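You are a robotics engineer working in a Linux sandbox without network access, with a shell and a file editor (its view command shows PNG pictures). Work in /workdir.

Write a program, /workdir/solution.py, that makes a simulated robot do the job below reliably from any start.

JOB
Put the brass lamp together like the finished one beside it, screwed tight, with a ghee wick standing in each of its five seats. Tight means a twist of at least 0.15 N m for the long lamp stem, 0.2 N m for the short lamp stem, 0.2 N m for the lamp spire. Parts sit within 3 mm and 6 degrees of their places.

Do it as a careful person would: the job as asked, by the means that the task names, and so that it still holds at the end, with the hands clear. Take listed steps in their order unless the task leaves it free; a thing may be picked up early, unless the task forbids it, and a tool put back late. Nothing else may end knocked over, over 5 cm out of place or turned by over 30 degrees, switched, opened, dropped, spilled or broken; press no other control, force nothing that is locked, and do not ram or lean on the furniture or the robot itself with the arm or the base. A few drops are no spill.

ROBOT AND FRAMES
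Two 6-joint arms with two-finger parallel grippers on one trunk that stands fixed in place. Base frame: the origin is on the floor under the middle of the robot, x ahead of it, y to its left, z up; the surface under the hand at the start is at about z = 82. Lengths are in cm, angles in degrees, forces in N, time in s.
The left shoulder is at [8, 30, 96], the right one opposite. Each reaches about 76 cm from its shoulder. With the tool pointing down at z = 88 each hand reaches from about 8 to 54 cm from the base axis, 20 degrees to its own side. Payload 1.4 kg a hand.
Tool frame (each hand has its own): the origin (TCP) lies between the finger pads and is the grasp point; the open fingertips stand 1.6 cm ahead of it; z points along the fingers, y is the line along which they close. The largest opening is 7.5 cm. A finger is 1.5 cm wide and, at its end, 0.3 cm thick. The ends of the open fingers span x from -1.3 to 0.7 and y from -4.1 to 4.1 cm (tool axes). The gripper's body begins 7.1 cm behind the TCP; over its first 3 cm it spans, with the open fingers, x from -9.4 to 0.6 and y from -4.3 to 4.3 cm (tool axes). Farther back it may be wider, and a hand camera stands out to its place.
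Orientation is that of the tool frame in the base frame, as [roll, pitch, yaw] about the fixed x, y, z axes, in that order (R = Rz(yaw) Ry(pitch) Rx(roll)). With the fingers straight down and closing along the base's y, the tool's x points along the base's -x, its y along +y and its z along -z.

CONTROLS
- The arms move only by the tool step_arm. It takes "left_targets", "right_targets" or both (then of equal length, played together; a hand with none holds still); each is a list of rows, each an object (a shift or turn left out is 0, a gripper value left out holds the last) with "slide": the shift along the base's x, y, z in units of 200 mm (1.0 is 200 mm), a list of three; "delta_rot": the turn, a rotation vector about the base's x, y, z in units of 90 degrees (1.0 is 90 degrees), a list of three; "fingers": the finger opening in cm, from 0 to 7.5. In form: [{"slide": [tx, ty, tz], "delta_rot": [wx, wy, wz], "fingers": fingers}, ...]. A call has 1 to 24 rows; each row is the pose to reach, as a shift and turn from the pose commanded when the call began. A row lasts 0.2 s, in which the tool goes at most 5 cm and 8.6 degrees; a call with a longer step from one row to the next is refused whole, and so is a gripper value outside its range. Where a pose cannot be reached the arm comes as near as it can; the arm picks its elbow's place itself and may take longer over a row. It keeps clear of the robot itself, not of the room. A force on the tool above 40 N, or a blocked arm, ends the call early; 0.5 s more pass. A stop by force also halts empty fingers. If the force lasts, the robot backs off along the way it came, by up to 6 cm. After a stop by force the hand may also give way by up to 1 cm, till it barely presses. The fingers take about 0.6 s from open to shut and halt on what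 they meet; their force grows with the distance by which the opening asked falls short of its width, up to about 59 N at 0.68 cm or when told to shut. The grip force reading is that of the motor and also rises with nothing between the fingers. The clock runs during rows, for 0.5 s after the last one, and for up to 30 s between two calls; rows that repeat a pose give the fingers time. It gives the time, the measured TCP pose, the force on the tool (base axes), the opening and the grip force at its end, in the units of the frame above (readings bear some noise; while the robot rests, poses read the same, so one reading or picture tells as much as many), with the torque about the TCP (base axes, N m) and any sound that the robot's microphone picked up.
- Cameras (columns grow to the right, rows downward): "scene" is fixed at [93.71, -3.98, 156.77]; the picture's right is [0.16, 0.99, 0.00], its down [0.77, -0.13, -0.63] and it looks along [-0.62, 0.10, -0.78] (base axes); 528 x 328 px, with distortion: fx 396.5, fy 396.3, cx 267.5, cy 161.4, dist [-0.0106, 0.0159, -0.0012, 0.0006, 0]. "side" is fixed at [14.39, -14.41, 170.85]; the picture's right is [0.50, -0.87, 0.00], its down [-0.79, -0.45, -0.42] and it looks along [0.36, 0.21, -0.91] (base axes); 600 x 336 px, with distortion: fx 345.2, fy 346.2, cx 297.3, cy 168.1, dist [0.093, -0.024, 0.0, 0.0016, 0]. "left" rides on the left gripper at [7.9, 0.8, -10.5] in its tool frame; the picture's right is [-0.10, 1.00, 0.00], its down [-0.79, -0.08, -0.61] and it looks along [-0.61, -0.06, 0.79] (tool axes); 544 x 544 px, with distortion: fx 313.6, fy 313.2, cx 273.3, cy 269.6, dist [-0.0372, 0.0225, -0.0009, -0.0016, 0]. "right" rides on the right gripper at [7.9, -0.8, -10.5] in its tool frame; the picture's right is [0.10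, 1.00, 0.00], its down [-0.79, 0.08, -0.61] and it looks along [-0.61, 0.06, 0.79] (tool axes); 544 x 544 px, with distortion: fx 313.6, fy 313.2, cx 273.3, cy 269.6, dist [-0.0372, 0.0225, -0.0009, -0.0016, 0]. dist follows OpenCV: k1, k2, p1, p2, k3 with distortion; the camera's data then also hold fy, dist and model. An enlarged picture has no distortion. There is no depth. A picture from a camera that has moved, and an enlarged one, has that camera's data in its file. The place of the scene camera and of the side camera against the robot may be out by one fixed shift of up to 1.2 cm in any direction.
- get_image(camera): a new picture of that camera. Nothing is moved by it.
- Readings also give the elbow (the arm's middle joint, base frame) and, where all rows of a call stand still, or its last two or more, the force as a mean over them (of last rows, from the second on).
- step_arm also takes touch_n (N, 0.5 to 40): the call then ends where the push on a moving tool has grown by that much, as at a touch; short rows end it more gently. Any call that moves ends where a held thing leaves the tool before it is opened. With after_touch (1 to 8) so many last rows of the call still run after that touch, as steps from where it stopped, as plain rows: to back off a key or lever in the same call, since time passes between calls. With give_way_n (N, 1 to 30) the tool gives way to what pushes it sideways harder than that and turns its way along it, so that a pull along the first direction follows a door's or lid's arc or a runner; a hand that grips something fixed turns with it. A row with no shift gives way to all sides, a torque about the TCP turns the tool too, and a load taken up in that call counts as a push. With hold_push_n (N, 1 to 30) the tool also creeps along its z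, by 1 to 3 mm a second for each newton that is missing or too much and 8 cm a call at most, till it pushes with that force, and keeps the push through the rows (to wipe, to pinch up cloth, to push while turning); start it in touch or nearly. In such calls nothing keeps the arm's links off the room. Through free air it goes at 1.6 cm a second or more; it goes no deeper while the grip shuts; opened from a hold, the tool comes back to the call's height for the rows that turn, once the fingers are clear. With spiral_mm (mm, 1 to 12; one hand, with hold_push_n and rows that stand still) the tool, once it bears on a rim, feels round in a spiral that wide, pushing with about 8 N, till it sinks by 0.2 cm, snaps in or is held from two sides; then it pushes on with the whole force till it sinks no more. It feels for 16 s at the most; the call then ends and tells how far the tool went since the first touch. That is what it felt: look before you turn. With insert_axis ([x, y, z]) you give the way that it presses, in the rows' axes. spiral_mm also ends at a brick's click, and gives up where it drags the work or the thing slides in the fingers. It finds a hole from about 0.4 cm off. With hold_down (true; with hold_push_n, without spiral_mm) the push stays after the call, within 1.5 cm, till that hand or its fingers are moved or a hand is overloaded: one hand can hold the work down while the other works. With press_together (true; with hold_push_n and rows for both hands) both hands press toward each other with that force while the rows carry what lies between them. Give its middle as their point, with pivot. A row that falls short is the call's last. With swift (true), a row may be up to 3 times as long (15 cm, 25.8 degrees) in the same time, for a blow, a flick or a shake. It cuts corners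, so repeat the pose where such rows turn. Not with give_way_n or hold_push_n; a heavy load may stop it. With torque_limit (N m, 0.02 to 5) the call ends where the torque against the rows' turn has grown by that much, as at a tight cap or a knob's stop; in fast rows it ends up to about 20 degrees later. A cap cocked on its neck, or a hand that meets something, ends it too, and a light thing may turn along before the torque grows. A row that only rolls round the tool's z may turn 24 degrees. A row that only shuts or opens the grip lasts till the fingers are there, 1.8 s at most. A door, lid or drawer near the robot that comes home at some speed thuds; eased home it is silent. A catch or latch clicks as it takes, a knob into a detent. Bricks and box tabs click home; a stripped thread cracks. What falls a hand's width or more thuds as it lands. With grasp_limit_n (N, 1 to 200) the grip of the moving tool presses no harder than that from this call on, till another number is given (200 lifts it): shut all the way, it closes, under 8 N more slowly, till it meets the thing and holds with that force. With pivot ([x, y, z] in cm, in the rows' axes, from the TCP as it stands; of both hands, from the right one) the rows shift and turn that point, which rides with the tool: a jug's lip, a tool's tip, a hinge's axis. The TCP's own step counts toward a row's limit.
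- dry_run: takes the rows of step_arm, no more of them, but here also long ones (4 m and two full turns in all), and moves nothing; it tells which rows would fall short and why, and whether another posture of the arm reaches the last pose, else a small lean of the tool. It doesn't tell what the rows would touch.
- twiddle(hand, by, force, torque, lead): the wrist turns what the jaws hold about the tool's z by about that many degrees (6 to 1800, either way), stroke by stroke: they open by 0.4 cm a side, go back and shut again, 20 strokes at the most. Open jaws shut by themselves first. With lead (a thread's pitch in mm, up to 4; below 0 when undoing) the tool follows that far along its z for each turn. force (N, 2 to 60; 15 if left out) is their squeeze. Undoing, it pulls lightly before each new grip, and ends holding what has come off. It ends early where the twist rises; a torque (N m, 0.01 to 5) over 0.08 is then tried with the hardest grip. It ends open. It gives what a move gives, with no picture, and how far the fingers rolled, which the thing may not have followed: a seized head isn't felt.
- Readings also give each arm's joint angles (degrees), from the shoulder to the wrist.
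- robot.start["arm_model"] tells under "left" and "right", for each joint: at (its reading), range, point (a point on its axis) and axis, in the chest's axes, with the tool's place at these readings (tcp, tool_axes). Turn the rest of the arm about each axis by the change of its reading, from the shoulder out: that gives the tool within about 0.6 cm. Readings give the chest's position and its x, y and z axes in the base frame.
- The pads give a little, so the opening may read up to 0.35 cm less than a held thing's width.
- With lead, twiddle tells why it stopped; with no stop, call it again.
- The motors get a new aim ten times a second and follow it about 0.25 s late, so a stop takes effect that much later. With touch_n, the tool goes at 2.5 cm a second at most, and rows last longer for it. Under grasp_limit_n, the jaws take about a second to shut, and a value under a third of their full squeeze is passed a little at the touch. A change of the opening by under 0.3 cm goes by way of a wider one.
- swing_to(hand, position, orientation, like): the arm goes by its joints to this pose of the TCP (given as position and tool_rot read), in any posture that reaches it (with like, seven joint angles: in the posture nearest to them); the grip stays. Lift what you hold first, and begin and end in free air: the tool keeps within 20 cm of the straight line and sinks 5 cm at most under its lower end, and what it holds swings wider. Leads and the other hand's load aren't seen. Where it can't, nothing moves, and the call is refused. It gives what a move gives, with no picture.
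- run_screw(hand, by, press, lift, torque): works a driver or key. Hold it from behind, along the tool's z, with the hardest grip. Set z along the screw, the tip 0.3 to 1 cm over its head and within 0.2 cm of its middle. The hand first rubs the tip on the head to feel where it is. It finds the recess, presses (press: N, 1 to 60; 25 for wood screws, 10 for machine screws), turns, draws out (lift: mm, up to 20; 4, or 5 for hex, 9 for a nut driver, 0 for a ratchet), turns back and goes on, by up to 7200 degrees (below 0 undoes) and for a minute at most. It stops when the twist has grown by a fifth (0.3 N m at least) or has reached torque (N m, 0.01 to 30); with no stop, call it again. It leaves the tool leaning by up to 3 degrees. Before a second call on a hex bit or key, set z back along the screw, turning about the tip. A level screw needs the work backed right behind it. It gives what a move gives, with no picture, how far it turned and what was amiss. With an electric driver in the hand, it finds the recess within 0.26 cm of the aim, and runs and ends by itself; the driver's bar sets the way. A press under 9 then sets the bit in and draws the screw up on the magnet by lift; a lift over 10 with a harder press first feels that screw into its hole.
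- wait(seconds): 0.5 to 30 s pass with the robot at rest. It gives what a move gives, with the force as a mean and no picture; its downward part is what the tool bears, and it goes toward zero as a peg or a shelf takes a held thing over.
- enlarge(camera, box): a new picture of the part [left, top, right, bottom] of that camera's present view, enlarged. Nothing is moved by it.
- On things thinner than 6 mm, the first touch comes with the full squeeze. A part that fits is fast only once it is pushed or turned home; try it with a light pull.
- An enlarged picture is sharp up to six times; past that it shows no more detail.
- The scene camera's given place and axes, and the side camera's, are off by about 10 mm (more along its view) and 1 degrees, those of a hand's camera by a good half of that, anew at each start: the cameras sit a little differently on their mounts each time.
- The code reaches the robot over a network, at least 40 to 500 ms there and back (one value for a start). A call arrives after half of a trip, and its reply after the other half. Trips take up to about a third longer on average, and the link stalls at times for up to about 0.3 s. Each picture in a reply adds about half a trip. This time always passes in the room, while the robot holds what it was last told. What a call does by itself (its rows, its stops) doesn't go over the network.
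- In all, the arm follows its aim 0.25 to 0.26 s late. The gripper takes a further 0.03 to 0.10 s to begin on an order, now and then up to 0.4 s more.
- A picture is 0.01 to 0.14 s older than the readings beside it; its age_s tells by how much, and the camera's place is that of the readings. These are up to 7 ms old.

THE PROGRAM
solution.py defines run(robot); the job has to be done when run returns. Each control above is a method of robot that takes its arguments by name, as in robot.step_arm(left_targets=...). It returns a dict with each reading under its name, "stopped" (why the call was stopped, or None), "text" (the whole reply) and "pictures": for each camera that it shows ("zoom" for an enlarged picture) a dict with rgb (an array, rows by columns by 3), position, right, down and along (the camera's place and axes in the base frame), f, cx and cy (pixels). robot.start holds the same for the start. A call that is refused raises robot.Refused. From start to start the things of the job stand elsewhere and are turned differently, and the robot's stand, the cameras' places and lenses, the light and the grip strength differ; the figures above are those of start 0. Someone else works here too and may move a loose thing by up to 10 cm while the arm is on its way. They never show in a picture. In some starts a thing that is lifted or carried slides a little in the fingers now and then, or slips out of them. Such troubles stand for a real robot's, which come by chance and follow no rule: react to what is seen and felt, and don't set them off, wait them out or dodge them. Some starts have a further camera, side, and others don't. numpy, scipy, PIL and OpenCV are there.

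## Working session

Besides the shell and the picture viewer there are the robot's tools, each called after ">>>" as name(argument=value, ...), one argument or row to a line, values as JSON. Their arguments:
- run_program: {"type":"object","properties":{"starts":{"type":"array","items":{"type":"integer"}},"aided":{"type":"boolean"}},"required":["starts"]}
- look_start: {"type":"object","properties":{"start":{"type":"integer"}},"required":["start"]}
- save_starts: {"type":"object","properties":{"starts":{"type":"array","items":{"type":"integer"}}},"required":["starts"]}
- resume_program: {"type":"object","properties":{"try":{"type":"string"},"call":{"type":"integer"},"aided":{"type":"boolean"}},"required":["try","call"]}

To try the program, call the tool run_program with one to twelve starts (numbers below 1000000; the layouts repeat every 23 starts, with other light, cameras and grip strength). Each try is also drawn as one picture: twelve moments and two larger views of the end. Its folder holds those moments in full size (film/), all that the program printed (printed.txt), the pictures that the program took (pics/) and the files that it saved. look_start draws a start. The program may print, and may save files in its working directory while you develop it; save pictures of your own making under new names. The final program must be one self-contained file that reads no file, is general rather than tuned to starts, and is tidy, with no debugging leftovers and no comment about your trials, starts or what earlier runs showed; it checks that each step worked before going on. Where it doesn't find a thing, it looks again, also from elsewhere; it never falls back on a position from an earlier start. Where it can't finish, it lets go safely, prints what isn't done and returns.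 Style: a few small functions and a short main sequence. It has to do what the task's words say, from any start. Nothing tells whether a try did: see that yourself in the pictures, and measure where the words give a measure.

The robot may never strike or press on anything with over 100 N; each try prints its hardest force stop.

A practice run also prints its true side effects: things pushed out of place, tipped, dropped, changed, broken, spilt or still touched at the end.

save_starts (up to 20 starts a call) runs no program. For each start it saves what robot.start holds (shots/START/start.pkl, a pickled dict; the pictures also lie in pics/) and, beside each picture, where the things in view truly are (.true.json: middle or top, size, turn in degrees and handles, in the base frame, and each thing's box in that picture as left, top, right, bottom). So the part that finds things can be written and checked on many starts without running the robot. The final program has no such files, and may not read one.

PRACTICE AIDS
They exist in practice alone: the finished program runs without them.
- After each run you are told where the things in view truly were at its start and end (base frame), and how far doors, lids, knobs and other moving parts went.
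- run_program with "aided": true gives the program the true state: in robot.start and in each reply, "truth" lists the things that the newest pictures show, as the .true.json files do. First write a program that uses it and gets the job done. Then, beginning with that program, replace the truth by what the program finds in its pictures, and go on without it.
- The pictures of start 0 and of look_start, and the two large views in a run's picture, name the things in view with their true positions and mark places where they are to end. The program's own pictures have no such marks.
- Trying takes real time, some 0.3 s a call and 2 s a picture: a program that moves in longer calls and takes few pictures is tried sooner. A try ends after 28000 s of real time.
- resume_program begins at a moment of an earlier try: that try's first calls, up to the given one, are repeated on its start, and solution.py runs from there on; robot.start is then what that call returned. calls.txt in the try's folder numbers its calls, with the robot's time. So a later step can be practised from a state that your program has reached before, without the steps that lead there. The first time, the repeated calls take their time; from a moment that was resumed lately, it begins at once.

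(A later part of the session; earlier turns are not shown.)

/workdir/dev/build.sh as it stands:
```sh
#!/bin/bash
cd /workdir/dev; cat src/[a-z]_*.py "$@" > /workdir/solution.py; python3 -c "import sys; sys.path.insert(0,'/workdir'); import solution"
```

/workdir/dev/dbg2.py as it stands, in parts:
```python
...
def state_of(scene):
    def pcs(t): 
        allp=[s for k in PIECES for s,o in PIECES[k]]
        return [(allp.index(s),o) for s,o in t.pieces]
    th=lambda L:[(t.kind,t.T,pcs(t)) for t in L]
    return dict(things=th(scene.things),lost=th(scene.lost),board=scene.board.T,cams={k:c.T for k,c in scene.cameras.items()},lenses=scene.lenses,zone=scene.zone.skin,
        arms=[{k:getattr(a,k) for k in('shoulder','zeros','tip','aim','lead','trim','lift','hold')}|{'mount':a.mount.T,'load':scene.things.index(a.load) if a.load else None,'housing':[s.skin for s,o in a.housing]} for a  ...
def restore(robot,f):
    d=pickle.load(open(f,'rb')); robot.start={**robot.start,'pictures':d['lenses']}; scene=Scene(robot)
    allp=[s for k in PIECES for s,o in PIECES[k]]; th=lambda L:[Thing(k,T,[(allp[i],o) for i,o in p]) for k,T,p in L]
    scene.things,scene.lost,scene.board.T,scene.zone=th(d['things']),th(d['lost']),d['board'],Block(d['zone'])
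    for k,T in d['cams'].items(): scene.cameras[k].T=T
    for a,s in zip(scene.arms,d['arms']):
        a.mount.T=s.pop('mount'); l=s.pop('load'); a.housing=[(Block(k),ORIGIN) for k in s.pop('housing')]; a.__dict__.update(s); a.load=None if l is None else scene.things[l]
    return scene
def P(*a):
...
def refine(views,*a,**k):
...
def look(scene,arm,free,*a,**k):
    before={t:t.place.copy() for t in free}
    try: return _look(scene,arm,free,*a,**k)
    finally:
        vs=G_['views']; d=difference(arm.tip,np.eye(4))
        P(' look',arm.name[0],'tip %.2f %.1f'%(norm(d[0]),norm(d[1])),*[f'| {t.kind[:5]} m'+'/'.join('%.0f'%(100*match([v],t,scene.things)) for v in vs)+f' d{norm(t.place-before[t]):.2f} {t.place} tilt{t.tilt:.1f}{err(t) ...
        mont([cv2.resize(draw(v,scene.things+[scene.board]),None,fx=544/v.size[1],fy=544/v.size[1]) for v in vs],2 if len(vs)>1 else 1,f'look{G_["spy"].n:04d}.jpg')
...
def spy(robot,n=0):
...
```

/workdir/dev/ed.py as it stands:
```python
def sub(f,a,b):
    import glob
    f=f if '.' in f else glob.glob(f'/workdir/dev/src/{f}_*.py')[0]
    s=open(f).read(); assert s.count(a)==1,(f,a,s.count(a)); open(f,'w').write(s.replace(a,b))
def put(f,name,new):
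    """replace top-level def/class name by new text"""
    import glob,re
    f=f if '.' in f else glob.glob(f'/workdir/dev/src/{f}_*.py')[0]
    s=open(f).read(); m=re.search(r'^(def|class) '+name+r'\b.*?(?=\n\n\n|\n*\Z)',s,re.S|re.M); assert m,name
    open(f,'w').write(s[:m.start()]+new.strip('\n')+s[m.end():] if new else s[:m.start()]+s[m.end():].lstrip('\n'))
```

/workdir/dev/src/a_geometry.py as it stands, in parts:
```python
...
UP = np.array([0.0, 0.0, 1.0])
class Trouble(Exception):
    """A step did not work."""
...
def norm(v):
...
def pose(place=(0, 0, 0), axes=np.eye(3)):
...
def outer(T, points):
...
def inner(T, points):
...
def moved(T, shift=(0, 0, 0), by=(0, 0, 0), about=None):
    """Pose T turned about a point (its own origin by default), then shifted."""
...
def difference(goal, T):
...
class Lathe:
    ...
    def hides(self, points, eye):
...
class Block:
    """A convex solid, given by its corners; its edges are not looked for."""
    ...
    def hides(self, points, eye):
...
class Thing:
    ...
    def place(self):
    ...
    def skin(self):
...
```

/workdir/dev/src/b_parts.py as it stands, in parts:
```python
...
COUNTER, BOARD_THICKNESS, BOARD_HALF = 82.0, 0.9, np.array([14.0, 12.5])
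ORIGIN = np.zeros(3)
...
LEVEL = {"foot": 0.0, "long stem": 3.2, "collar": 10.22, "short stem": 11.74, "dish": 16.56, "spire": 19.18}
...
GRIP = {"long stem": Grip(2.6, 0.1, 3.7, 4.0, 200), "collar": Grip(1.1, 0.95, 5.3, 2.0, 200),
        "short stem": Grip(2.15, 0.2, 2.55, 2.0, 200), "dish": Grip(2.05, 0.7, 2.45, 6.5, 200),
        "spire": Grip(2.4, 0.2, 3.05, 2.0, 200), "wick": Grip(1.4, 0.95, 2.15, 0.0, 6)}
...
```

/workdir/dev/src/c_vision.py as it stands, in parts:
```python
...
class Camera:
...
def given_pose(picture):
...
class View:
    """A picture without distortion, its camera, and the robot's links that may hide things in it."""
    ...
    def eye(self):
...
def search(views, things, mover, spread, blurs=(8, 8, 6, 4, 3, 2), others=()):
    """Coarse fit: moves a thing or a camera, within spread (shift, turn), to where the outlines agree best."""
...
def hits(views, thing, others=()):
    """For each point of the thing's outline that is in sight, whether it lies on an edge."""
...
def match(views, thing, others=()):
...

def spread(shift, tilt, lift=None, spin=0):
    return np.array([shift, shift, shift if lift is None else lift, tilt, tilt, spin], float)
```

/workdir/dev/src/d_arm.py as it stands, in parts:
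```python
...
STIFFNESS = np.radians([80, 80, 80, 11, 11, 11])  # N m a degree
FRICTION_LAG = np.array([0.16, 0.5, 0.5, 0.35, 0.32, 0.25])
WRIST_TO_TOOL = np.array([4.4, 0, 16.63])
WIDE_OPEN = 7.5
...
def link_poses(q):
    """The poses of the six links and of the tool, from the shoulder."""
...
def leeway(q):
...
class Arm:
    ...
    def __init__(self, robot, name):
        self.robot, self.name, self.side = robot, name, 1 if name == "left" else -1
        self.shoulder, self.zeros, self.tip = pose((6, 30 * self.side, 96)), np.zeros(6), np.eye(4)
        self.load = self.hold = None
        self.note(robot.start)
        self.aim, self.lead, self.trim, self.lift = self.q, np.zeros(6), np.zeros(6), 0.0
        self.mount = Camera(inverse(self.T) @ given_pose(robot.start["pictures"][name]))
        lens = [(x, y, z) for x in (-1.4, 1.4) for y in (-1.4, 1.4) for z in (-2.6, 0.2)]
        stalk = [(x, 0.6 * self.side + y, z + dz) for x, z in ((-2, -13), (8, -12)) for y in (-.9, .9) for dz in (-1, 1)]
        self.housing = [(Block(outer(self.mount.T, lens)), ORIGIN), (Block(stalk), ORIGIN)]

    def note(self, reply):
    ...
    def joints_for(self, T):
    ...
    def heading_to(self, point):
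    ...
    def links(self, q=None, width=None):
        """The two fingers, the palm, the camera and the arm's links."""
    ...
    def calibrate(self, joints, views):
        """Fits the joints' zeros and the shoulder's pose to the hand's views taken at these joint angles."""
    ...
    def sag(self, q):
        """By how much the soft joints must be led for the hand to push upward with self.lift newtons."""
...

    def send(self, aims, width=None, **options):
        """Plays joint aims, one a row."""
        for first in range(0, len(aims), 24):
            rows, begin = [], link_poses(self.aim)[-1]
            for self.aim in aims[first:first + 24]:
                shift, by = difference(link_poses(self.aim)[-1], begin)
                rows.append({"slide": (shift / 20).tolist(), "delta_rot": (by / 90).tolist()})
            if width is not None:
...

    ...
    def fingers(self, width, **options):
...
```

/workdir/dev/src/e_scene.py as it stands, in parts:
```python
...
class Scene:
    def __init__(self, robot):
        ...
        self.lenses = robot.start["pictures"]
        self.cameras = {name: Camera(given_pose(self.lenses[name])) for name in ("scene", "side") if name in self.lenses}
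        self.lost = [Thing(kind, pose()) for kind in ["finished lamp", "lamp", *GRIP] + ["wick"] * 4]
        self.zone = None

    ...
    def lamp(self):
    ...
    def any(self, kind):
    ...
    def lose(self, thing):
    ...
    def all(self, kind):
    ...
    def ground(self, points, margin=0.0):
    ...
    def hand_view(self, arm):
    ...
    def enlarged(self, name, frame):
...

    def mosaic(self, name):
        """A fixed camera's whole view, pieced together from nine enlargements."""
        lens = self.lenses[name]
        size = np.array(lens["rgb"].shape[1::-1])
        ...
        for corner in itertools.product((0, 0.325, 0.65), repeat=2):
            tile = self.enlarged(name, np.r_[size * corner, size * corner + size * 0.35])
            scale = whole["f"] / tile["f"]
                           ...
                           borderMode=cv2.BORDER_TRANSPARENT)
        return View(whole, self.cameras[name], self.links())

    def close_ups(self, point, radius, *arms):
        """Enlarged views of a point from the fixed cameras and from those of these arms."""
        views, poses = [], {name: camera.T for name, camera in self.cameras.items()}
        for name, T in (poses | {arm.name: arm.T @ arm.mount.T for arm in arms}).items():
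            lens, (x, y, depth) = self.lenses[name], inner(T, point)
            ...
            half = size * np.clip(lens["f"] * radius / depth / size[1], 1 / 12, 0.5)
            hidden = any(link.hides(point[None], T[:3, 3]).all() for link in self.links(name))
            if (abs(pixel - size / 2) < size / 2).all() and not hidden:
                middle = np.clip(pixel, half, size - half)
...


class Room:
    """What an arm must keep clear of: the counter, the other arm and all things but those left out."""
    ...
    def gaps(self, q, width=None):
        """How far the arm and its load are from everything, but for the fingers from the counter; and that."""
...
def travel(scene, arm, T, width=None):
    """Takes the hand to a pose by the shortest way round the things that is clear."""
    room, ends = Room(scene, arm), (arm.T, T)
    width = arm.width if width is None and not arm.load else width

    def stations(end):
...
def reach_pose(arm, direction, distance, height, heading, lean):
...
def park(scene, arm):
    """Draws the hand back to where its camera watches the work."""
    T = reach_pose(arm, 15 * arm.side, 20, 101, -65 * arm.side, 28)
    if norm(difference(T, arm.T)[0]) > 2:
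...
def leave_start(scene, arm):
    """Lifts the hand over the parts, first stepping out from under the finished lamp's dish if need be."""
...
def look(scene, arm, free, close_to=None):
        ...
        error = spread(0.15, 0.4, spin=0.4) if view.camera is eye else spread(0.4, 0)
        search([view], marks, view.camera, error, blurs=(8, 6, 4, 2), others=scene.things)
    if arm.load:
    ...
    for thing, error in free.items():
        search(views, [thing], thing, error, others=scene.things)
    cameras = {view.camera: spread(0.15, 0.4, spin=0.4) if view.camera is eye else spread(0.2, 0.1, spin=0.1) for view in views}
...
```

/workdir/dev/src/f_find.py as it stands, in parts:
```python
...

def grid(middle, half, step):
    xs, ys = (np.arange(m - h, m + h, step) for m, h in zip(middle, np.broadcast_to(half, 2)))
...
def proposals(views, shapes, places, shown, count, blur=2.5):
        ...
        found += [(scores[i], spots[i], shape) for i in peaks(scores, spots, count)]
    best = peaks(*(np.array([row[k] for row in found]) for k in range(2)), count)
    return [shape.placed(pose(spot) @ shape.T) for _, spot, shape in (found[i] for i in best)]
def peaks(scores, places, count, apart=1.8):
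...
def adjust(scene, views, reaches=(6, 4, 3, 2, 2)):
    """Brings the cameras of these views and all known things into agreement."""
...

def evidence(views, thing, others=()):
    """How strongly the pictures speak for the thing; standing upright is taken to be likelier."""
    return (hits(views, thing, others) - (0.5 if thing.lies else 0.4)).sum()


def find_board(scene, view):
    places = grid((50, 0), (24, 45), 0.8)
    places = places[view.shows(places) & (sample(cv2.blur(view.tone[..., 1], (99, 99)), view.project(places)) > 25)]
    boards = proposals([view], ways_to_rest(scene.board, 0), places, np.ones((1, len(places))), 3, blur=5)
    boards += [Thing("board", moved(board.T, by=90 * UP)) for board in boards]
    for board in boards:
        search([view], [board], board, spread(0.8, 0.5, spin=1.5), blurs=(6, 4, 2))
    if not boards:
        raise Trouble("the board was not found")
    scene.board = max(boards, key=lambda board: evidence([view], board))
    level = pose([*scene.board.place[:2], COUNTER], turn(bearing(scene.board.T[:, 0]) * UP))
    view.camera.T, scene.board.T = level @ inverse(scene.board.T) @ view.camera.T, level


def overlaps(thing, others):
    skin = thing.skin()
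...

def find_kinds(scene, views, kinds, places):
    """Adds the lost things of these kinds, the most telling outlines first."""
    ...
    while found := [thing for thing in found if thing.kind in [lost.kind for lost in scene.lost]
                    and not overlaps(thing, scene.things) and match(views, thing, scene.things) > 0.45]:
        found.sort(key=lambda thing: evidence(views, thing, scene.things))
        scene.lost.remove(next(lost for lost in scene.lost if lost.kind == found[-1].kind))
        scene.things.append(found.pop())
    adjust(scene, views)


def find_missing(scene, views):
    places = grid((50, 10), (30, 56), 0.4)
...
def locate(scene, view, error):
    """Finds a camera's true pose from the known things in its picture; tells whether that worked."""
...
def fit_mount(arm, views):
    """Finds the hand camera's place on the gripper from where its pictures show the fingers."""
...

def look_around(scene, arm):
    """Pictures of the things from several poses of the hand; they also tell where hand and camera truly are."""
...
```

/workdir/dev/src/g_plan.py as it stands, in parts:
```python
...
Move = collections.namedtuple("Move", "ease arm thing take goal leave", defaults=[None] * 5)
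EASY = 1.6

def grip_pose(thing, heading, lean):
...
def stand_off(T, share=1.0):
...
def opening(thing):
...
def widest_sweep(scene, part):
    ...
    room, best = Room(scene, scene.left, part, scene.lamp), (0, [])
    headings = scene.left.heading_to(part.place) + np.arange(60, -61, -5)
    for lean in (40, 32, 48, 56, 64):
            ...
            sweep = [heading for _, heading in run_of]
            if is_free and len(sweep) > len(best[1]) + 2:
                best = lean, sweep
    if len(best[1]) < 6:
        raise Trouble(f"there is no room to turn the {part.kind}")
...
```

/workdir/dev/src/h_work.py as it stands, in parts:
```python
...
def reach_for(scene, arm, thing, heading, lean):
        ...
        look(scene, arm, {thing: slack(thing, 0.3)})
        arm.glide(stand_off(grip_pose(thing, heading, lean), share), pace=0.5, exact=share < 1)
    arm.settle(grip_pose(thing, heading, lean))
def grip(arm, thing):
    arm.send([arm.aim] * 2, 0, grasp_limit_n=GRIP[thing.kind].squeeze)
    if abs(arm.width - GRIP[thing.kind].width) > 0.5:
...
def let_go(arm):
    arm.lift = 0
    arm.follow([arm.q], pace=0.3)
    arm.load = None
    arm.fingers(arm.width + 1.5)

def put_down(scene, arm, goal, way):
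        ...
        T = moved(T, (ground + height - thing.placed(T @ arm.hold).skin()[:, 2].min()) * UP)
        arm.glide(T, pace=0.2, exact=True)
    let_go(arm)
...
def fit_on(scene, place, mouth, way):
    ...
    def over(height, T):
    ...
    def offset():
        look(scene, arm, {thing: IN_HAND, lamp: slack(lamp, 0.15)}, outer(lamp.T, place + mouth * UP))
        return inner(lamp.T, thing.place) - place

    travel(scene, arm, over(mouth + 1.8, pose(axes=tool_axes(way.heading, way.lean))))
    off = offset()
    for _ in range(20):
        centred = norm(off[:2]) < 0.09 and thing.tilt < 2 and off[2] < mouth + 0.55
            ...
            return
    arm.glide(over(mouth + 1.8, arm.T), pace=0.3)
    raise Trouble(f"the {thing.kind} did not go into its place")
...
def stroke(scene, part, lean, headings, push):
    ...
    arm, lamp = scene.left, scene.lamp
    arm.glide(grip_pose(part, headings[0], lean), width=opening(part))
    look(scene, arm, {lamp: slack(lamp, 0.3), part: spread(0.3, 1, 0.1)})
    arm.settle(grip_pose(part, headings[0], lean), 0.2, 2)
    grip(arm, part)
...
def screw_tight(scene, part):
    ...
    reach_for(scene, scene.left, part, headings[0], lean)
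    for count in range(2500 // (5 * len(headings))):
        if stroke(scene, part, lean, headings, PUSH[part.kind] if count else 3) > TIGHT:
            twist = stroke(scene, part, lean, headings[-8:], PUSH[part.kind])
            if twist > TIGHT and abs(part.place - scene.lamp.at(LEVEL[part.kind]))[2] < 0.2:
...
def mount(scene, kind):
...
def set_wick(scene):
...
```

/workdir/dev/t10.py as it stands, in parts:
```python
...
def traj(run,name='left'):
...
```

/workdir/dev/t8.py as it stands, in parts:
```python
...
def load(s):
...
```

```bash
cd /workdir/dev; cat > t13.py <<'EOF'
from t10 import *
D=traj('015_start20'); 
# commanded pose at resume differs from measured: use offsets from log
L=[l for l in open('/workdir/runs/015_start20/log.txt')]; d=np.array([float(l.split()[1]) for l in L]); D=D[1:]
A=d[:,None]*np.array([.5,1,-1,1,.6,.6]); Q=np.array([x['q'] for x in D]); J=np.array([x['J'] for x in D])
def model(x):
    q=x[12:18].copy(); out=[]
    for a in A: q=np.clip(q,a-x[6:12],a+x[6:12]); out.append(q+x[:6]+Q[0])
    return np.array(out)
def res(x): return np.array([np.concatenate(difference(link_poses(a)[-1],link_poses(b)[-1])) for a,b in zip(Q,model(x))])
x=least_squares(lambda x:np.r_[(res(x)/[.02,.02,.02,.15,.15,.15]).ravel(),x[12:]*.1],np.r_[np.zeros(6),.2,1,.7,.5,.3,.3,np.zeros(6)]).x
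print(x.reshape(3,6)); R=res(x); print((R*[10,10,10,1,1,1]).std(0)); print((R*[10,10,10,1,1,1])[3::2].T)
print(Q[0],J[0]); M=model(x); print((J[:,[0,1,3,4,5,6]]-M).std(0),(J[:,[0,1,3,4,5,6]]+M).std(0))
EOF
python3 t13.py
```

```text
[[-0.05 -0.09  0.26  0.02 -0.02  0.05]
 [ 0.13  1.01  0.76  0.57  0.59  0.33]
 [ 0.03 -0.08  0.01 -0.23  0.11 -0.01]]
[0.66 0.56 0.76 0.2  0.21 0.13]
[[ 0.21  0.79  0.1  -0.06 -0.19  0.01  0.91  0.79  0.57 -0.59 -0.25  0.76 -0.32 -0.47  0.01 -0.09 -0.29 -1.82 -1.55 -0.07 -0.48 -0.23 -0.56 -0.12  0.61  0.28 -0.92  1.18  0.51 -0.72  0.18]
 [ 0.45 -0.6   0.66  0.62  0.04 -0.26 -0.9  -0.54  0.36 -0.78  0.06 -0.09 -0.15 -0.1   0.65  0.32  0.62  0.73  0.02 -0.55 -0.53 -0.97  0.08  0.18  0.48 -0.02  0.13  0.08 -0.62  0.68  0.23]
 [ 0.26 -0.2  -1.17 -0.95 -0.94 -0.64 -0.34  0.06 -0.34 -1.11 -0.45  2.01  0.17  0.03  0.08  0.36  0.36 -0.54 -0.15 -0.33 -0.38  0.25  0.79  0.   -0.33  0.72 -0.12  0.1  -1.43 -0.68  1.18]
 [ 0.14  0.09  0.3   0.23  0.34  0.25  0.24 -0.02 -0.02 -0.31 -0.24 -0.12 -0.02 -0.2  -0.37 -0.21 -0.21 -0.11 -0.06  0.05  0.16  0.08  0.35  0.25  0.11  0.05  0.3  -0.01 -0.22 -0.03  0.04]
 [ 0.15 -0.08  0.2  -0.02  0.17 -0.03 -0.23 -0.21 -0.15 -0.01 -0.01 -0.51  0.   -0.08  0.03  0.02  0.02  0.52  0.46  0.14  0.33  0.04  0.12 -0.08  0.06  0.01 -0.01 -0.07  0.28  0.22 -0.19]
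 [-0.04 -0.18  0.11  0.25  0.24  0.19  0.13  0.17  0.17 -0.   -0.04 -0.02 -0.06 -0.16  0.04  0.01  0.11  0.02  0.03  0.1   0.06 -0.21 -0.16  0.15 -0.08 -0.14 -0.16 -0.1  -0.1  -0.1  -0.13]]
[-0.39 24.95 84.68 36.75 -0.01  1.68] [ 0.4 24.9  0.  84.8 36.7 90.  -1.7]
[1.22 0.15 0.23 0.26 0.24 1.36] [0.11 1.93 2.1  2.18 1.24 0.12]
```

```bash
cd /workdir/dev; python3 - <<'EOF'
from ed import *
# ---- arm
sub('d','FRICTION_LAG = np.array([0.16, 0.5, 0.5, 0.35, 0.32, 0.25])','FRICTION_LAG = np.array([0.2, 0.08, 0.6, 0.4, 0.5, 0.35])  # degrees, without load')
sub('d','self.aim, self.lead, self.trim, self.lift = self.q, np.zeros(6), np.zeros(6), 0.0','self.aim, self.miss, self.trim, self.lift = self.q, 0, 0, 0')
s=open('src/d_arm.py').read(); i=s.index('    def send(')
s=s[:i]+'''    def lag(self, q):
        """By how much each joint trails its aim through friction, which grows with its load."""
        return FRICTION_LAG + 0.11 * abs(self.sag(q)) + 0.016 * norm(link_poses(q)[-1][:2, 3]) * np.eye(6)[1]

    def send(self, aims, width=None, **options):
        """Sets the fingers, then plays joint aims, one a row."""
        aims = aims if width is None else [self.aim, *aims]
        for first in range(0, len(aims), 24):
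            rows, begin = [], link_poses(self.aim)[-1]
            for self.aim in aims[first:first + 24]:
                shift, by = difference(link_poses(self.aim)[-1], begin)
                rows.append({"slide": (shift / 20).round(6).tolist(), "delta_rot": (by / 90).round(6).tolist()})
            if width is not None:
                rows[0]["fingers"] = float(np.clip(width, 0, WIDE_OPEN))
            reply = self.robot.step_arm(**{self.name + "_targets": rows}, **options)
            self.note(reply)
            if reply["stopped"]:
                self.aim, self.miss, self.trim = self.q, 0, 0
                raise Trouble(f"the {self.name} arm was stopped: {reply['stopped']}")

    def follow(self, path, pace=1.0, rest=0, **options):
        """Goes through joint angles, aiming ahead of friction and load."""
        aims, reached, sense = [self.aim], self.q, np.zeros(6)
        for q in path:
            turns = abs(q - reached) > 0.1
            sense, reached = np.where(turns, np.sign(q - reached), sense), np.where(turns, q, reached)
            aim = reached + self.sag(q) + self.trim + sense * self.lag(q)
            steps = itertools.pairwise(link_poses(between)[-1] for between in np.linspace(aims[-1], aim, 5))
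            rate = max(max(norm(shift) / 4, norm(by) / 8) for shift, by in itertools.starmap(difference, steps))
            aims += list(np.linspace(aims[-1], aim, 2 + int(4 * rate / pace))[1:])
        self.send(aims[1:] + aims[-1:] * rest, **options)
        self.miss = reached - self.q

    def glide(self, T, **options):
        """Goes straight to a pose."""
        start, (shift, by) = self.T, difference(T, self.T)
        shares = np.linspace(0, 1, 2 + int(max(norm(shift) / 2, norm(by) / 7.4)))[1:]
        self.follow([self.joints_for(moved(start, s * shift, s * by)) for s in shares], **options)

    def settle(self, T, within=0.15, point=ORIGIN):
        """Corrects the free hand's pose till this point of the tool is within so much of where T has it."""
        for attempt in range(12):
            if norm((outer(T, point) - outer(self.T, point)) / within) < 1 + attempt / 10 and norm(difference(T, self.T)[1]) < 1.3:
                break
            self.trim = self.trim + self.miss / (2 + attempt / 2)
            self.glide(T, pace=0.5)

    def dip(self, depth):
        """Lowers the hand from the shoulder alone, so that no other joint can swerve it."""
        self.follow([self.q + np.degrees(depth / norm(link_poses(self.q)[-1][:2, 3])) * np.eye(6)[1]], pace=0.12)
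'''
open('src/d_arm.py','w').write(s)
# ---- vision
sub('c','''def spread(shift''','''def evidence(views, thing, others=()):
    """How strongly the pictures speak for the thing; standing upright is taken to be likelier."""
    return (hits(views, thing, others) - (0.5 if thing.lies else 0.4)).sum()


def fit(views, things, mover, error, others):
    """Fits a thing or a camera from where it is expected and, unless that suits well, from a coarse search."""
    start, results = mover.T, []
    for blurs in ((), (8, 6, 4, 3, 2), (4, 3, 2)):
        mover.T = start
        search(views, things, mover, error, blurs, others)
        refine(views, things, {mover: error}, (6, 4, 3, 2), others)
        found = np.concatenate([hits(views, thing, others) for thing in things])
        results.append(((found - 0.4).sum(), mover.T))
        if found.sum() >= 0.72 * len(found):
            break
    mover.T = max(results, key=lambda result: result[0])[1]


def spread(shift''')
put('f','evidence','')
# ---- scene
sub('e','''        self.cameras = {name: Camera(given_pose(self.lenses[name])) for name in ("scene", "side") if name in self.lenses}
''','''        self.camera = Camera(given_pose(self.lenses["scene"]))
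''')
sub('e','''    def mosaic(self, name):
        """A fixed camera's whole view, pieced together from nine enlargements."""
        lens = self.lenses[name]''','''    def mosaic(self):
        """The scene camera's whole view, pieced together from nine enlargements."""
        lens = self.lenses["scene"]''')
sub('e','tile = self.enlarged(name,','tile = self.enlarged("scene",')
sub('e','View(whole, self.cameras[name], self.links())','View(whole, self.camera, self.links())')
sub('e','''    def close_ups(self, point, radius, *arms):
        """Enlarged views of a point from the fixed cameras and from those of these arms."""
        views, poses = [], {name: camera.T for name, camera in self.cameras.items()}
        for name, T in (poses | {arm.name: arm.T @ arm.mount.T for arm in arms}).items():''','''    def close_ups(self, point, radius, arm):
        """Enlarged views of a point from the scene camera and from this arm's, where they have it in sight."""
        views = []
        for name, T in (("scene", self.camera.T), (arm.name, arm.T @ arm.mount.T)):''')
sub('e','''            hidden = any(link.hides(point[None], T[:3, 3]).all() for link in self.links(name))
            if (abs(pixel - size / 2) < size / 2).all() and not hidden:''','''            if (abs(pixel - size / 2) < size / 2).all():''')
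sub('e','reach_pose(arm, 15 * arm.side, 20, 101, -65 * arm.side, 28)','reach_pose(arm, -10 * arm.side, 21, 104, -48 * arm.side, 55)')
sub('e','''    room, ends = Room(scene, arm), (arm.T, T)
    width = arm.width if width is None and not arm.load else width
''','''    room, ends, arm.trim = Room(scene, arm), (arm.T, T), 0
''')
sub('e','''        search([view], marks, view.camera, error, blurs=(8, 6, 4, 2), others=scene.things)''','''        fit([view], marks, view.camera, error, scene.things)''')
sub('e','''        search(views, [thing], thing, error, others=scene.things)''','''        fit(views, [thing], thing, error, scene.things)''')
# ---- find
put('f','find_missing','''
def find_lost(scene, views, wicks=True):
    places = grid((50, 10), (30, 56), 0.4)
    places[:, 2] = scene.ground(places)
    for kinds in [("finished lamp", "dish", "lamp", "collar"), ("long stem", "short stem", "spire")] + [("wick",)] * wicks:
        for least in (0.66, 0.45):
            find_kinds(scene, views, kinds, places, least)
    adjust(scene, views)
''')
sub('f','def find_kinds(scene, views, kinds, places):','def find_kinds(scene, views, kinds, places, least):')
sub('f','match(views, thing, scene.things) > 0.45]:','match(views, thing, scene.things) > least]:')
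sub('f','''        scene.things.append(found.pop())
    adjust(scene, views)''','''        scene.things.append(found.pop())''')
sub('f','''    best = peaks(*(np.array([row[k] for row in found]) for k in range(2)), count)''','''    best = peaks(np.array([row[0] for row in found]), np.array([row[1] for row in found]), count)''')
put('f','find_lost','''
def find_lost(scene, views, stages=STAGES):
    places = grid((50, 10), (30, 56), 0.4)
    places[:, 2] = scene.ground(places)
    for kinds, least in stages:
        find_kinds(scene, views, kinds, places, least)
    adjust(scene, views)
''')
sub('f','''def grid(''','''# What is looked for, in this order, and how much of its outline it must show.
STAGES = [(("finished lamp", "dish", "lamp", "collar"), 0.43), (("long stem", "short stem", "spire"), 0.5),
          (("wick",), 0.7), (("wick",), 0.48)]


def grid(''')
put('f','look_around','''
def look_around(scene, arm, overview, shift):
    """Pictures of the things from several poses of the hand; they also tell where hand and camera truly are."""
    middle, views, joints = np.mean([thing.place for thing in scene.things + [scene.board]], 0), [], []
    out = np.clip(norm((middle - arm.shoulder[:3, 3])[:2]) - 20, 26, 40) + shift
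    for swing, distance, height, heading, lean in ((0, 26, 101, 0, 12), (25, 24, 102, 10, 20), (0, out, 98, 0, 42),
                                                   (-22, out - 2, 99, 45, 30), (14, out - 4, 100, -40, 28)):
        T = reach_pose(arm, arm.heading_to(middle) + arm.side * swing + shift, distance, height, arm.side * heading, lean)
        if leeway(arm.joints_for(T)) > 1 and min(Room(scene, arm).gaps(arm.joints_for(T))) > 4:
            travel(scene, arm, T)
            if locate(scene, view := scene.hand_view(arm), spread(1.3, 3, spin=3)):
                views, joints = views + [view], joints + [arm.q]
                if len(views) == 2:
                    find_lost(scene, [overview, *views], STAGES[:1])
                arm.calibrate(joints, views)
    park(scene, arm)
    return joints, views
''')
put('f','survey','''
def drop_doubtful(scene, views, least):
    for thing in [thing for thing in scene.things if thing.place[2] < COUNTER + 2.9]:
        if (hits(views, thing, scene.things) - least).sum() < 0:
            scene.lose(thing)


def survey(scene, overview, shift=0):
    """Looks for all the things from both hands, and calibrates the cameras and the arms on them."""
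    tours = {arm: look_around(scene, arm, overview, shift) for arm in scene.arms}
    views = [overview] + [view for _, seen in tours.values() for view in seen]
    adjust(scene, views)
    drop_doubtful(scene, views, 0.45)
    for wick in scene.all("wick"):
        if match(views, wick, scene.things) < 0.75:
            scene.lose(wick)
    find_lost(scene, views)
    for arm, (joints, seen) in tours.items():
        fit_mount(arm, seen)
        arm.calibrate(joints, seen)
    places = np.vstack([scene.board.skin(), *(thing.place for thing in scene.things)])
    scene.zone = scene.zone or Block([(x, y, z) for x, y, _ in places for z in (0, 2 * COUNTER)])
    return views


def first_survey(scene):
    overview = scene.mosaic()
    find_board(scene, overview)
    find_lost(scene, [overview])
    for arm in scene.arms:
        leave_start(scene, arm)
        park(scene, arm)
    survey(scene, overview)
''')
# ---- plan, work
sub('g','np.arange(60, -61, -5)','np.arange(-8, 9) * -STROKE_STEP')
sub('g','len(best[1]) + 2','len(best[1]) + 1')
sub('g','len(best[1]) < 6','len(best[1]) < 5')
sub('g','EASY = 1.6','EASY, STROKE_STEP = 1.6, 7.5')
sub('h',''', share), pace=0.5, exact=share < 1)''',''', share), pace=0.6)''')
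sub('h','arm.send([arm.aim] * 2, 0, grasp','arm.send([], 0, grasp')
sub('h','''    arm.lift = 0
    arm.follow([arm.q], pace=0.3)
    arm.load = None
    arm.fingers(arm.width + 1.5)''','''    arm.lift = arm.trim = 0
    arm.follow([arm.q])
    arm.load = None
    arm.send([], arm.width + 1.8)''')
sub('h','arm.glide(T, pace=0.2, exact=True)','arm.glide(T, pace=0.2)')
s=open('src/h_work.py').read(); i=s.index('    off = offset()\n    for _'); j=s.index('    arm.glide(over(mouth + 1.8, arm.T)')
s=s[:i]+'''    for _ in range(16):
        aside, height = offset()
        if aside < 0.25 and height < 0.2:
            let_go(arm)
            return arm.glide(stand_off(arm.T, 2), pace=0.5)
        if aside < 0.25 and height < mouth - 0.25:
            arm.glide(over(-0.15, arm.T), pace=0.2)
        elif aside < 0.09 and thing.tilt < 2 and mouth + 0.1 < height < mouth + 0.7:
            arm.dip(height - max(mouth - 0.8, -0.2))
        else:
            if height < mouth + 0.1:
                arm.dip(height - mouth - 0.5)
            arm.settle(over(mouth + 0.4, arm.T), (0.05, 0.05, 0.2), arm.hold[:3, 3])
'''+s[j:]
open('src/h_work.py','w').write(s)
sub('h','''        return inner(lamp.T, thing.place) - place
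''','''        off = inner(lamp.T, thing.place) - place
        return norm(off[:2]), off[2]
''')
sub('h','arm.glide(grip_pose(part, headings[0], lean), width=opening(part))','arm.glide(grip_pose(part, headings[0], lean))')
sub('h','lean), 0.2, 2)','lean), 0.3)')
sub('h','2500 // (5 * len(headings))','int(2500 / STROKE_STEP / (len(headings) - 1))')
sub('h','headings[-8:]','headings[-6:]')
sub('dbg2.py',"cams={k:c.T for k,c in scene.cameras.items()}","cam=scene.camera.T")
sub('dbg2.py',"    for k,T in d['cams'].items(): scene.cameras[k].T=T\n","    scene.camera.T=d['cam'] if 'cam' in d else d['cams']['scene']\n")
sub('dbg2.py',"'aim','lead',","'aim','miss',")
sub('dbg2.py',"""'F',arm.force)""","""*([f'hold{outer(arm.hold,GRIP[arm.load.kind].height*UP)} trim{arm.trim+0*arm.q} sag{arm.sag(arm.q)[3]:.1f}'] if arm.load else []))""")
EOF
cat > exp6.py <<'EOF'

def run(robot):
    robot=spy(robot,240); scene=restore(robot,'/workdir/runs/014_start20/state240.pkl'); a=scene.left
    try:
        for kind in list(LEVEL)[2:]: mount(scene,kind)
        for k in range(5): set_wick(scene)
    except Exception: P(traceback.format_exc()); print(traceback.format_exc()[-300:])
EOF
./build.sh dbg.py dbg2.py exp6.py
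```

```text
(no output)
```

>>> resume_program(
  try="014_start20",
  call=240,
  aided=true,
)

```text
start 20: the program ran to its end; ended at 437 s after 23 calls; force stops 1, the hardest at 40 N; side effects: none; picture: runs/016_start20/film.png
truly, at the start (base frame, cm): lamp foot middle [53.3, 29.6, 84.2], turned 20.0 degrees; lamp collar middle [47.5, -4.0, 83.6], turned -90.0 degrees; oil dish middle [50.9, 7.8, 84.2], turned -70.0 degrees; ghee wick middle [36.1, 22.9, 83.6], turned 84.0 degrees; ghee wick middle [36.8, 15.7, 84.5], turned 116.0 degrees; ghee wick middle [29.8, 1.9, 83.6], turned 87.0 degrees; ghee wick middle [35.4, 0.3, 84.5], turned -93.0 degrees; ghee wick middle [37.5, -12.5, 83.6], turned 50.0 degrees; long lamp stem middle [37.4, -6.8, 87.7], turned -149.0 degrees; short lamp stem middle [30.1, 17.2, 86.3], turned 50.0 degrees; lamp spire middle [39.1, 34.3, 85.5], turned 92.0 degrees; onion middle [48.0, -43.0, 85.9], turned -90.0 degrees; ginger root middle [41.0, -49.0, 83.4], turned -10.0 degrees; garlic bulb middle [51.0, -50.0, 84.6], turned -50.0 degrees; lamp board middle [46.5, 4.0, 82.4], turned -90.0 degrees; finished brass lamp middle [48.7, 55.6, 95.1], turned -84.0 degrees
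truly, at the end (base frame, cm): lamp foot middle [50.9, 25.4, 84.2], turned 23.0 degrees; lamp collar middle [54.6, 9.7, 85.0], turned -36.0 degrees; oil dish middle [50.8, 7.7, 84.2], turned -69.0 degrees; ghee wick middle [36.1, 22.9, 83.6], turned 84.0 degrees; ghee wick middle [36.8, 15.7, 84.5], turned 116.0 degrees; ghee wick middle [29.8, 1.9, 83.6], turned 87.0 degrees; ghee wick middle [35.4, 0.3, 84.5], turned -93.0 degrees; ghee wick middle [37.5, -12.5, 83.6], turned 50.0 degrees; long lamp stem middle [61.3, 30.8, 83.6], turned -82.0 degrees; short lamp stem middle [30.1, 17.2, 86.3], turned 50.0 degrees; lamp spire middle [39.1, 34.3, 85.5], turned 92.0 degrees; right burner knob middle [71.6, 15.9, 87.3], turned to 0.0 degrees (shut 0.0, open 180.0); lamp board middle [46.5, 4.0, 82.4], turned -90.0 degrees; lighter button middle [76.7, 31.8, 91.6], slid to -0.0 (shut 0.0, open 1.4); gas lighter middle [85.5, 31.1, 91.5], turned -94.0 degrees; onion middle [48.0, -43.0, 85.9], turned -90.0 degrees
truly, parts that move: right burner knob turns from 0 (shut) to 180 (open) degrees: 0 at the start, 0 to 0 on the way, 0 at the end; lighter button slides from 0 (shut) to 14 (open) mm: -0 at the start, -0 to -0 on the way, -0 at the end; left burner knob turns from 0 (shut) to 180 (open) degrees: 0 at the start, 0 to 0 on the way, 0 at the end
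[263] STOPPED stopped in row 15 (left hand): the held thing left the tool; the commanded pose is now the measured one
[263] TEXT ['heard: thud']
^^^^^^^^^^^^^^^^^^^^^^^^^^^^^^^^^^^
  File "solution.py", line 614, in send
    raise Trouble(f"the {self.name} arm was stopped: {reply['stopped']}")
<run_path>.Trouble: the left arm was stopped: stopped in row 15 (left hand): the held thing left the tool; the commanded pose is now the measured one
```

```bash
cd /workdir/runs; cat 016*/log.txt | sed 's/  */ /g' | grep -v "look l.*| lamp.*| s" | cut -c1-250 | head -70
```

```text
[240] STATE mount t398 cpu0 real0
[240] mount collar
[240] STATE move t398 cpu1 real0
[240] carry_out collar left take[ 1.3 -85.01 32. 32. ] leave[ 1.58 -0.64 32. 32. ] to [57.33 31.02 92.22] tilt0
[243] look l tip 0.12 0.1 | colla m93 d0.02 [50.15 -3.47 82.9 ] tilt0.0 e[2.65 0.53 0.05] dt0
[245] look l tip 0.15 0.5 | colla m97 d0.02 [50.14 -3.47 82.9 ] tilt0.0 e[2.64 0.53 0.05] dt0
[247] look l tip 0.24 0.7 | colla m97 d0.05 [50.19 -3.46 82.9 ] tilt0.0 e[2.69 0.54 0.05] dt0
[261] -> grip w5.19 f58.9 at[ 0.49 -0.02 1.1 ]
[262] -> pick_up w5.19 F[-0.1 -0.7 -4.5] short[ 0.13 3.38 -6.88 17.08 -5.09 42.34] sag[-0. -0.74 -0.45 -0.64 -0.43 -0.01] [50.17 -3.59 84.69] e[2.88 0.52 0.14] dt-0
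[262] STATE fit t433 cpu2 real28
[262] fit_on [ 0. 0. 10.22] 2.68
[263] Traceback (most recent call last):
 File "solution.py", line 1466, in run
 for kind in list(LEVEL)[2:]: mount(scene,kind)
 ~~~~~^^^^^^^^^^^^
 File "solution.py", line 1448, in g
 r=f(*a,**k); s=after(r,*a,**k)
 File "solution.py", line 1310, in mount
 bring(scene, part, level * UP, lamp.skin()[:, 2].max() - lamp.at(level)[2])
 ~~~~~^^^^^^^^^^^^^^^^^^^^^^^^^^^^^^^^^^^^^^^^^^^^^^^^^^^^^^^^^^^^^^^^^^^^^^
 File "solution.py", line 1249, in bring
 return carry_out(scene, move, functools.partial(fit_on, scene, place, mouth))
 File "solution.py", line 1448, in g
 r=f(*a,**k); s=after(r,*a,**k)
 File "solution.py", line 1236, in carry_out
 (finish or functools.partial(put_down, scene, move.arm, move.goal))(move.leave)
 ~~~~~~~~~~~~~~~~~~~~~~~~~~~~~~~~~~~~~~~~~~~~~~~~~~~~~~~~~~~~~~~~~~~^^^^^^^^^^^^
 File "solution.py", line 1448, in g
 r=f(*a,**k); s=after(r,*a,**k)
 File "solution.py", line 1213, in fit_on
 travel(scene, arm, over(mouth + 1.8, pose(axes=tool_axes(way.heading, way.lean))))
 ~~~~~~^^^^^^^^^^^^^^^^^^^^^^^^^^^^^^^^^^^^^^^^^^^^^^^^^^^^^^^^^^^^^^^^^^^^^^^^^^^^
 File "solution.py", line 772, in travel
 arm.follow(np.array(way[1:] or way), width=width)
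 ~~~~~~~~~~^^^^^^^^^^^^^^^^^^^^^^^^^^^^^^^^^^^^^^^
 File "solution.py", line 626, in follow
 self.send(aims[1:] + aims[-1:] * rest, **options)
 ~~~~~~~~~^^^^^^^^^^^^^^^^^^^^^^^^^^^^^^^^^^^^^^^^
 File "solution.py", line 614, in send
 raise Trouble(f"the {self.name} arm was stopped: {reply['stopped']}")
<run_path>.Trouble: the left arm was stopped: stopped in row 15 (left hand): the held thing left the tool; the commanded pose is now the measured one
```

```bash
cd /workdir/dev; sed -n 232,242p ../runs/014_start20/calls.txt | tr '\n' ';'; python3 - <<'EOF'
from t10 import *
d=pickle.load(open('/workdir/runs/014_start20/state240.pkl','rb')); print(d['arms'][0]['aim'],d['arms'][0]['trim'])
for x in traj('014_start20'):
    if 230<x['i']<243: print(x['i'],x['aim'],x['q'])
for x in traj('016_start20')[:7]: print(x['i'],x['rows'],x['q0'],x['aim'],x['q'],x['J'])
EOF
```

```text
232 393.8 s step_arm;233 397.0 s step_arm;234 398.8 s step_arm;235 400.4 s step_arm;236 402.8 s step_arm;237 402.9 s get_image;238 403.0 s enlarge;239 403.1 s enlarge;240 403.3 s enlarge;241 408.3 s step_arm;242 408.4 s get_image;[ 10.85  40.3   47.24  81.76 -30.55  68.6 ] [ 0.  0. -0.  0.  0.  0.]
231 [  2.89  32.62  87.15  32.01 -14.34  26.93] [  3.08  33.1   87.8   32.   -14.79  27.19]
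232 [  2.89  32.62  87.15  32.01 -14.34  26.93] [  2.94  33.09  87.74  32.01 -14.46  27.14]
233 [  5.95  46.19  74.5   56.22 -26.45  65.35] [  5.82  41.74  72.54  52.55 -28.77  62.93]
234 [  5.95  41.92  72.04  52.9  -29.09  63.18] [  5.82  41.48  72.63  52.17 -29.08  62.83]
235 [  5.95  41.92  72.04  52.9  -29.09  63.18] [  5.76  41.42  72.71  52.06 -29.04  62.82]
236 [ 10.85  40.3   47.24  81.76 -30.55  68.6 ] [ 10.66  38.82  48.69  80.88 -30.14  68.24]
241 [-31.52  45.77  44.66  69.86 -24.37  49.66] [-31.49  44.3   45.98  69.34 -24.57  49.85]
2 11 [  8.31  34.86  52.58  67.45 -21.11  25.06] [-32.9   45.44  42.02  63.91 -13.02  10.78] [-32.53  45.62  41.49  64.54 -14.14  11.24] [ 32.5  45.6   0.   41.6  64.5  75.9 -11.3]
4 15 [-32.53  45.62  41.49  64.54 -14.14  11.24] [-34.43  47.4   55.47  48.69 -12.67   8.92] [-34.04  48.95  53.44  50.   -12.9    8.64] [34.  49.   0.  53.4 50.1 77.1 -8.7]
6 17 [-34.04  48.95  53.44  50.   -12.9    8.64] [-35.79  49.81  60.43  41.86 -12.29   8.01] [-35.52  51.21  59.19  42.49 -12.26   7.8 ] [35.5 51.2  0.  59.1 42.6 77.8 -7.8]
8 17 [-35.52  51.21  59.19  42.49 -12.26   7.8 ] [-35.79  51.03  60.08  39.73 -12.07   7.92] [-35.79  52.7   58.87  40.67 -12.1    7.69] [35.8 52.7  0.  58.9 40.6 77.9 -7.6]
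9 14 [-35.79  52.7   58.87  40.67 -12.1    7.69] [-34.78  48.71  65.44  36.01 -21.54  24.81] [-34.62  49.29  64.69  36.52 -21.5   24.74] [ 34.6  49.3   0.   64.6  36.6  68.5 -24.7]
10 6 [-34.62  49.29  64.69  36.52 -21.5   24.74] [-34.98  49.05  65.41  37.75 -24.52  32.65] [-34.85  49.33  64.46  37.9  -24.15  32.35] [ 34.8  49.3   0.   64.6  37.8  65.8 -32.4]
11 3 [-34.85  49.33  64.46  37.9  -24.15  32.35] [-34.43  49.59  64.84  39.82 -24.67  37.35] [-34.57  49.65  64.11  40.68 -24.44  37.12] [ 34.6  49.7   0.   64.1  40.6  65.5 -37.1]
```

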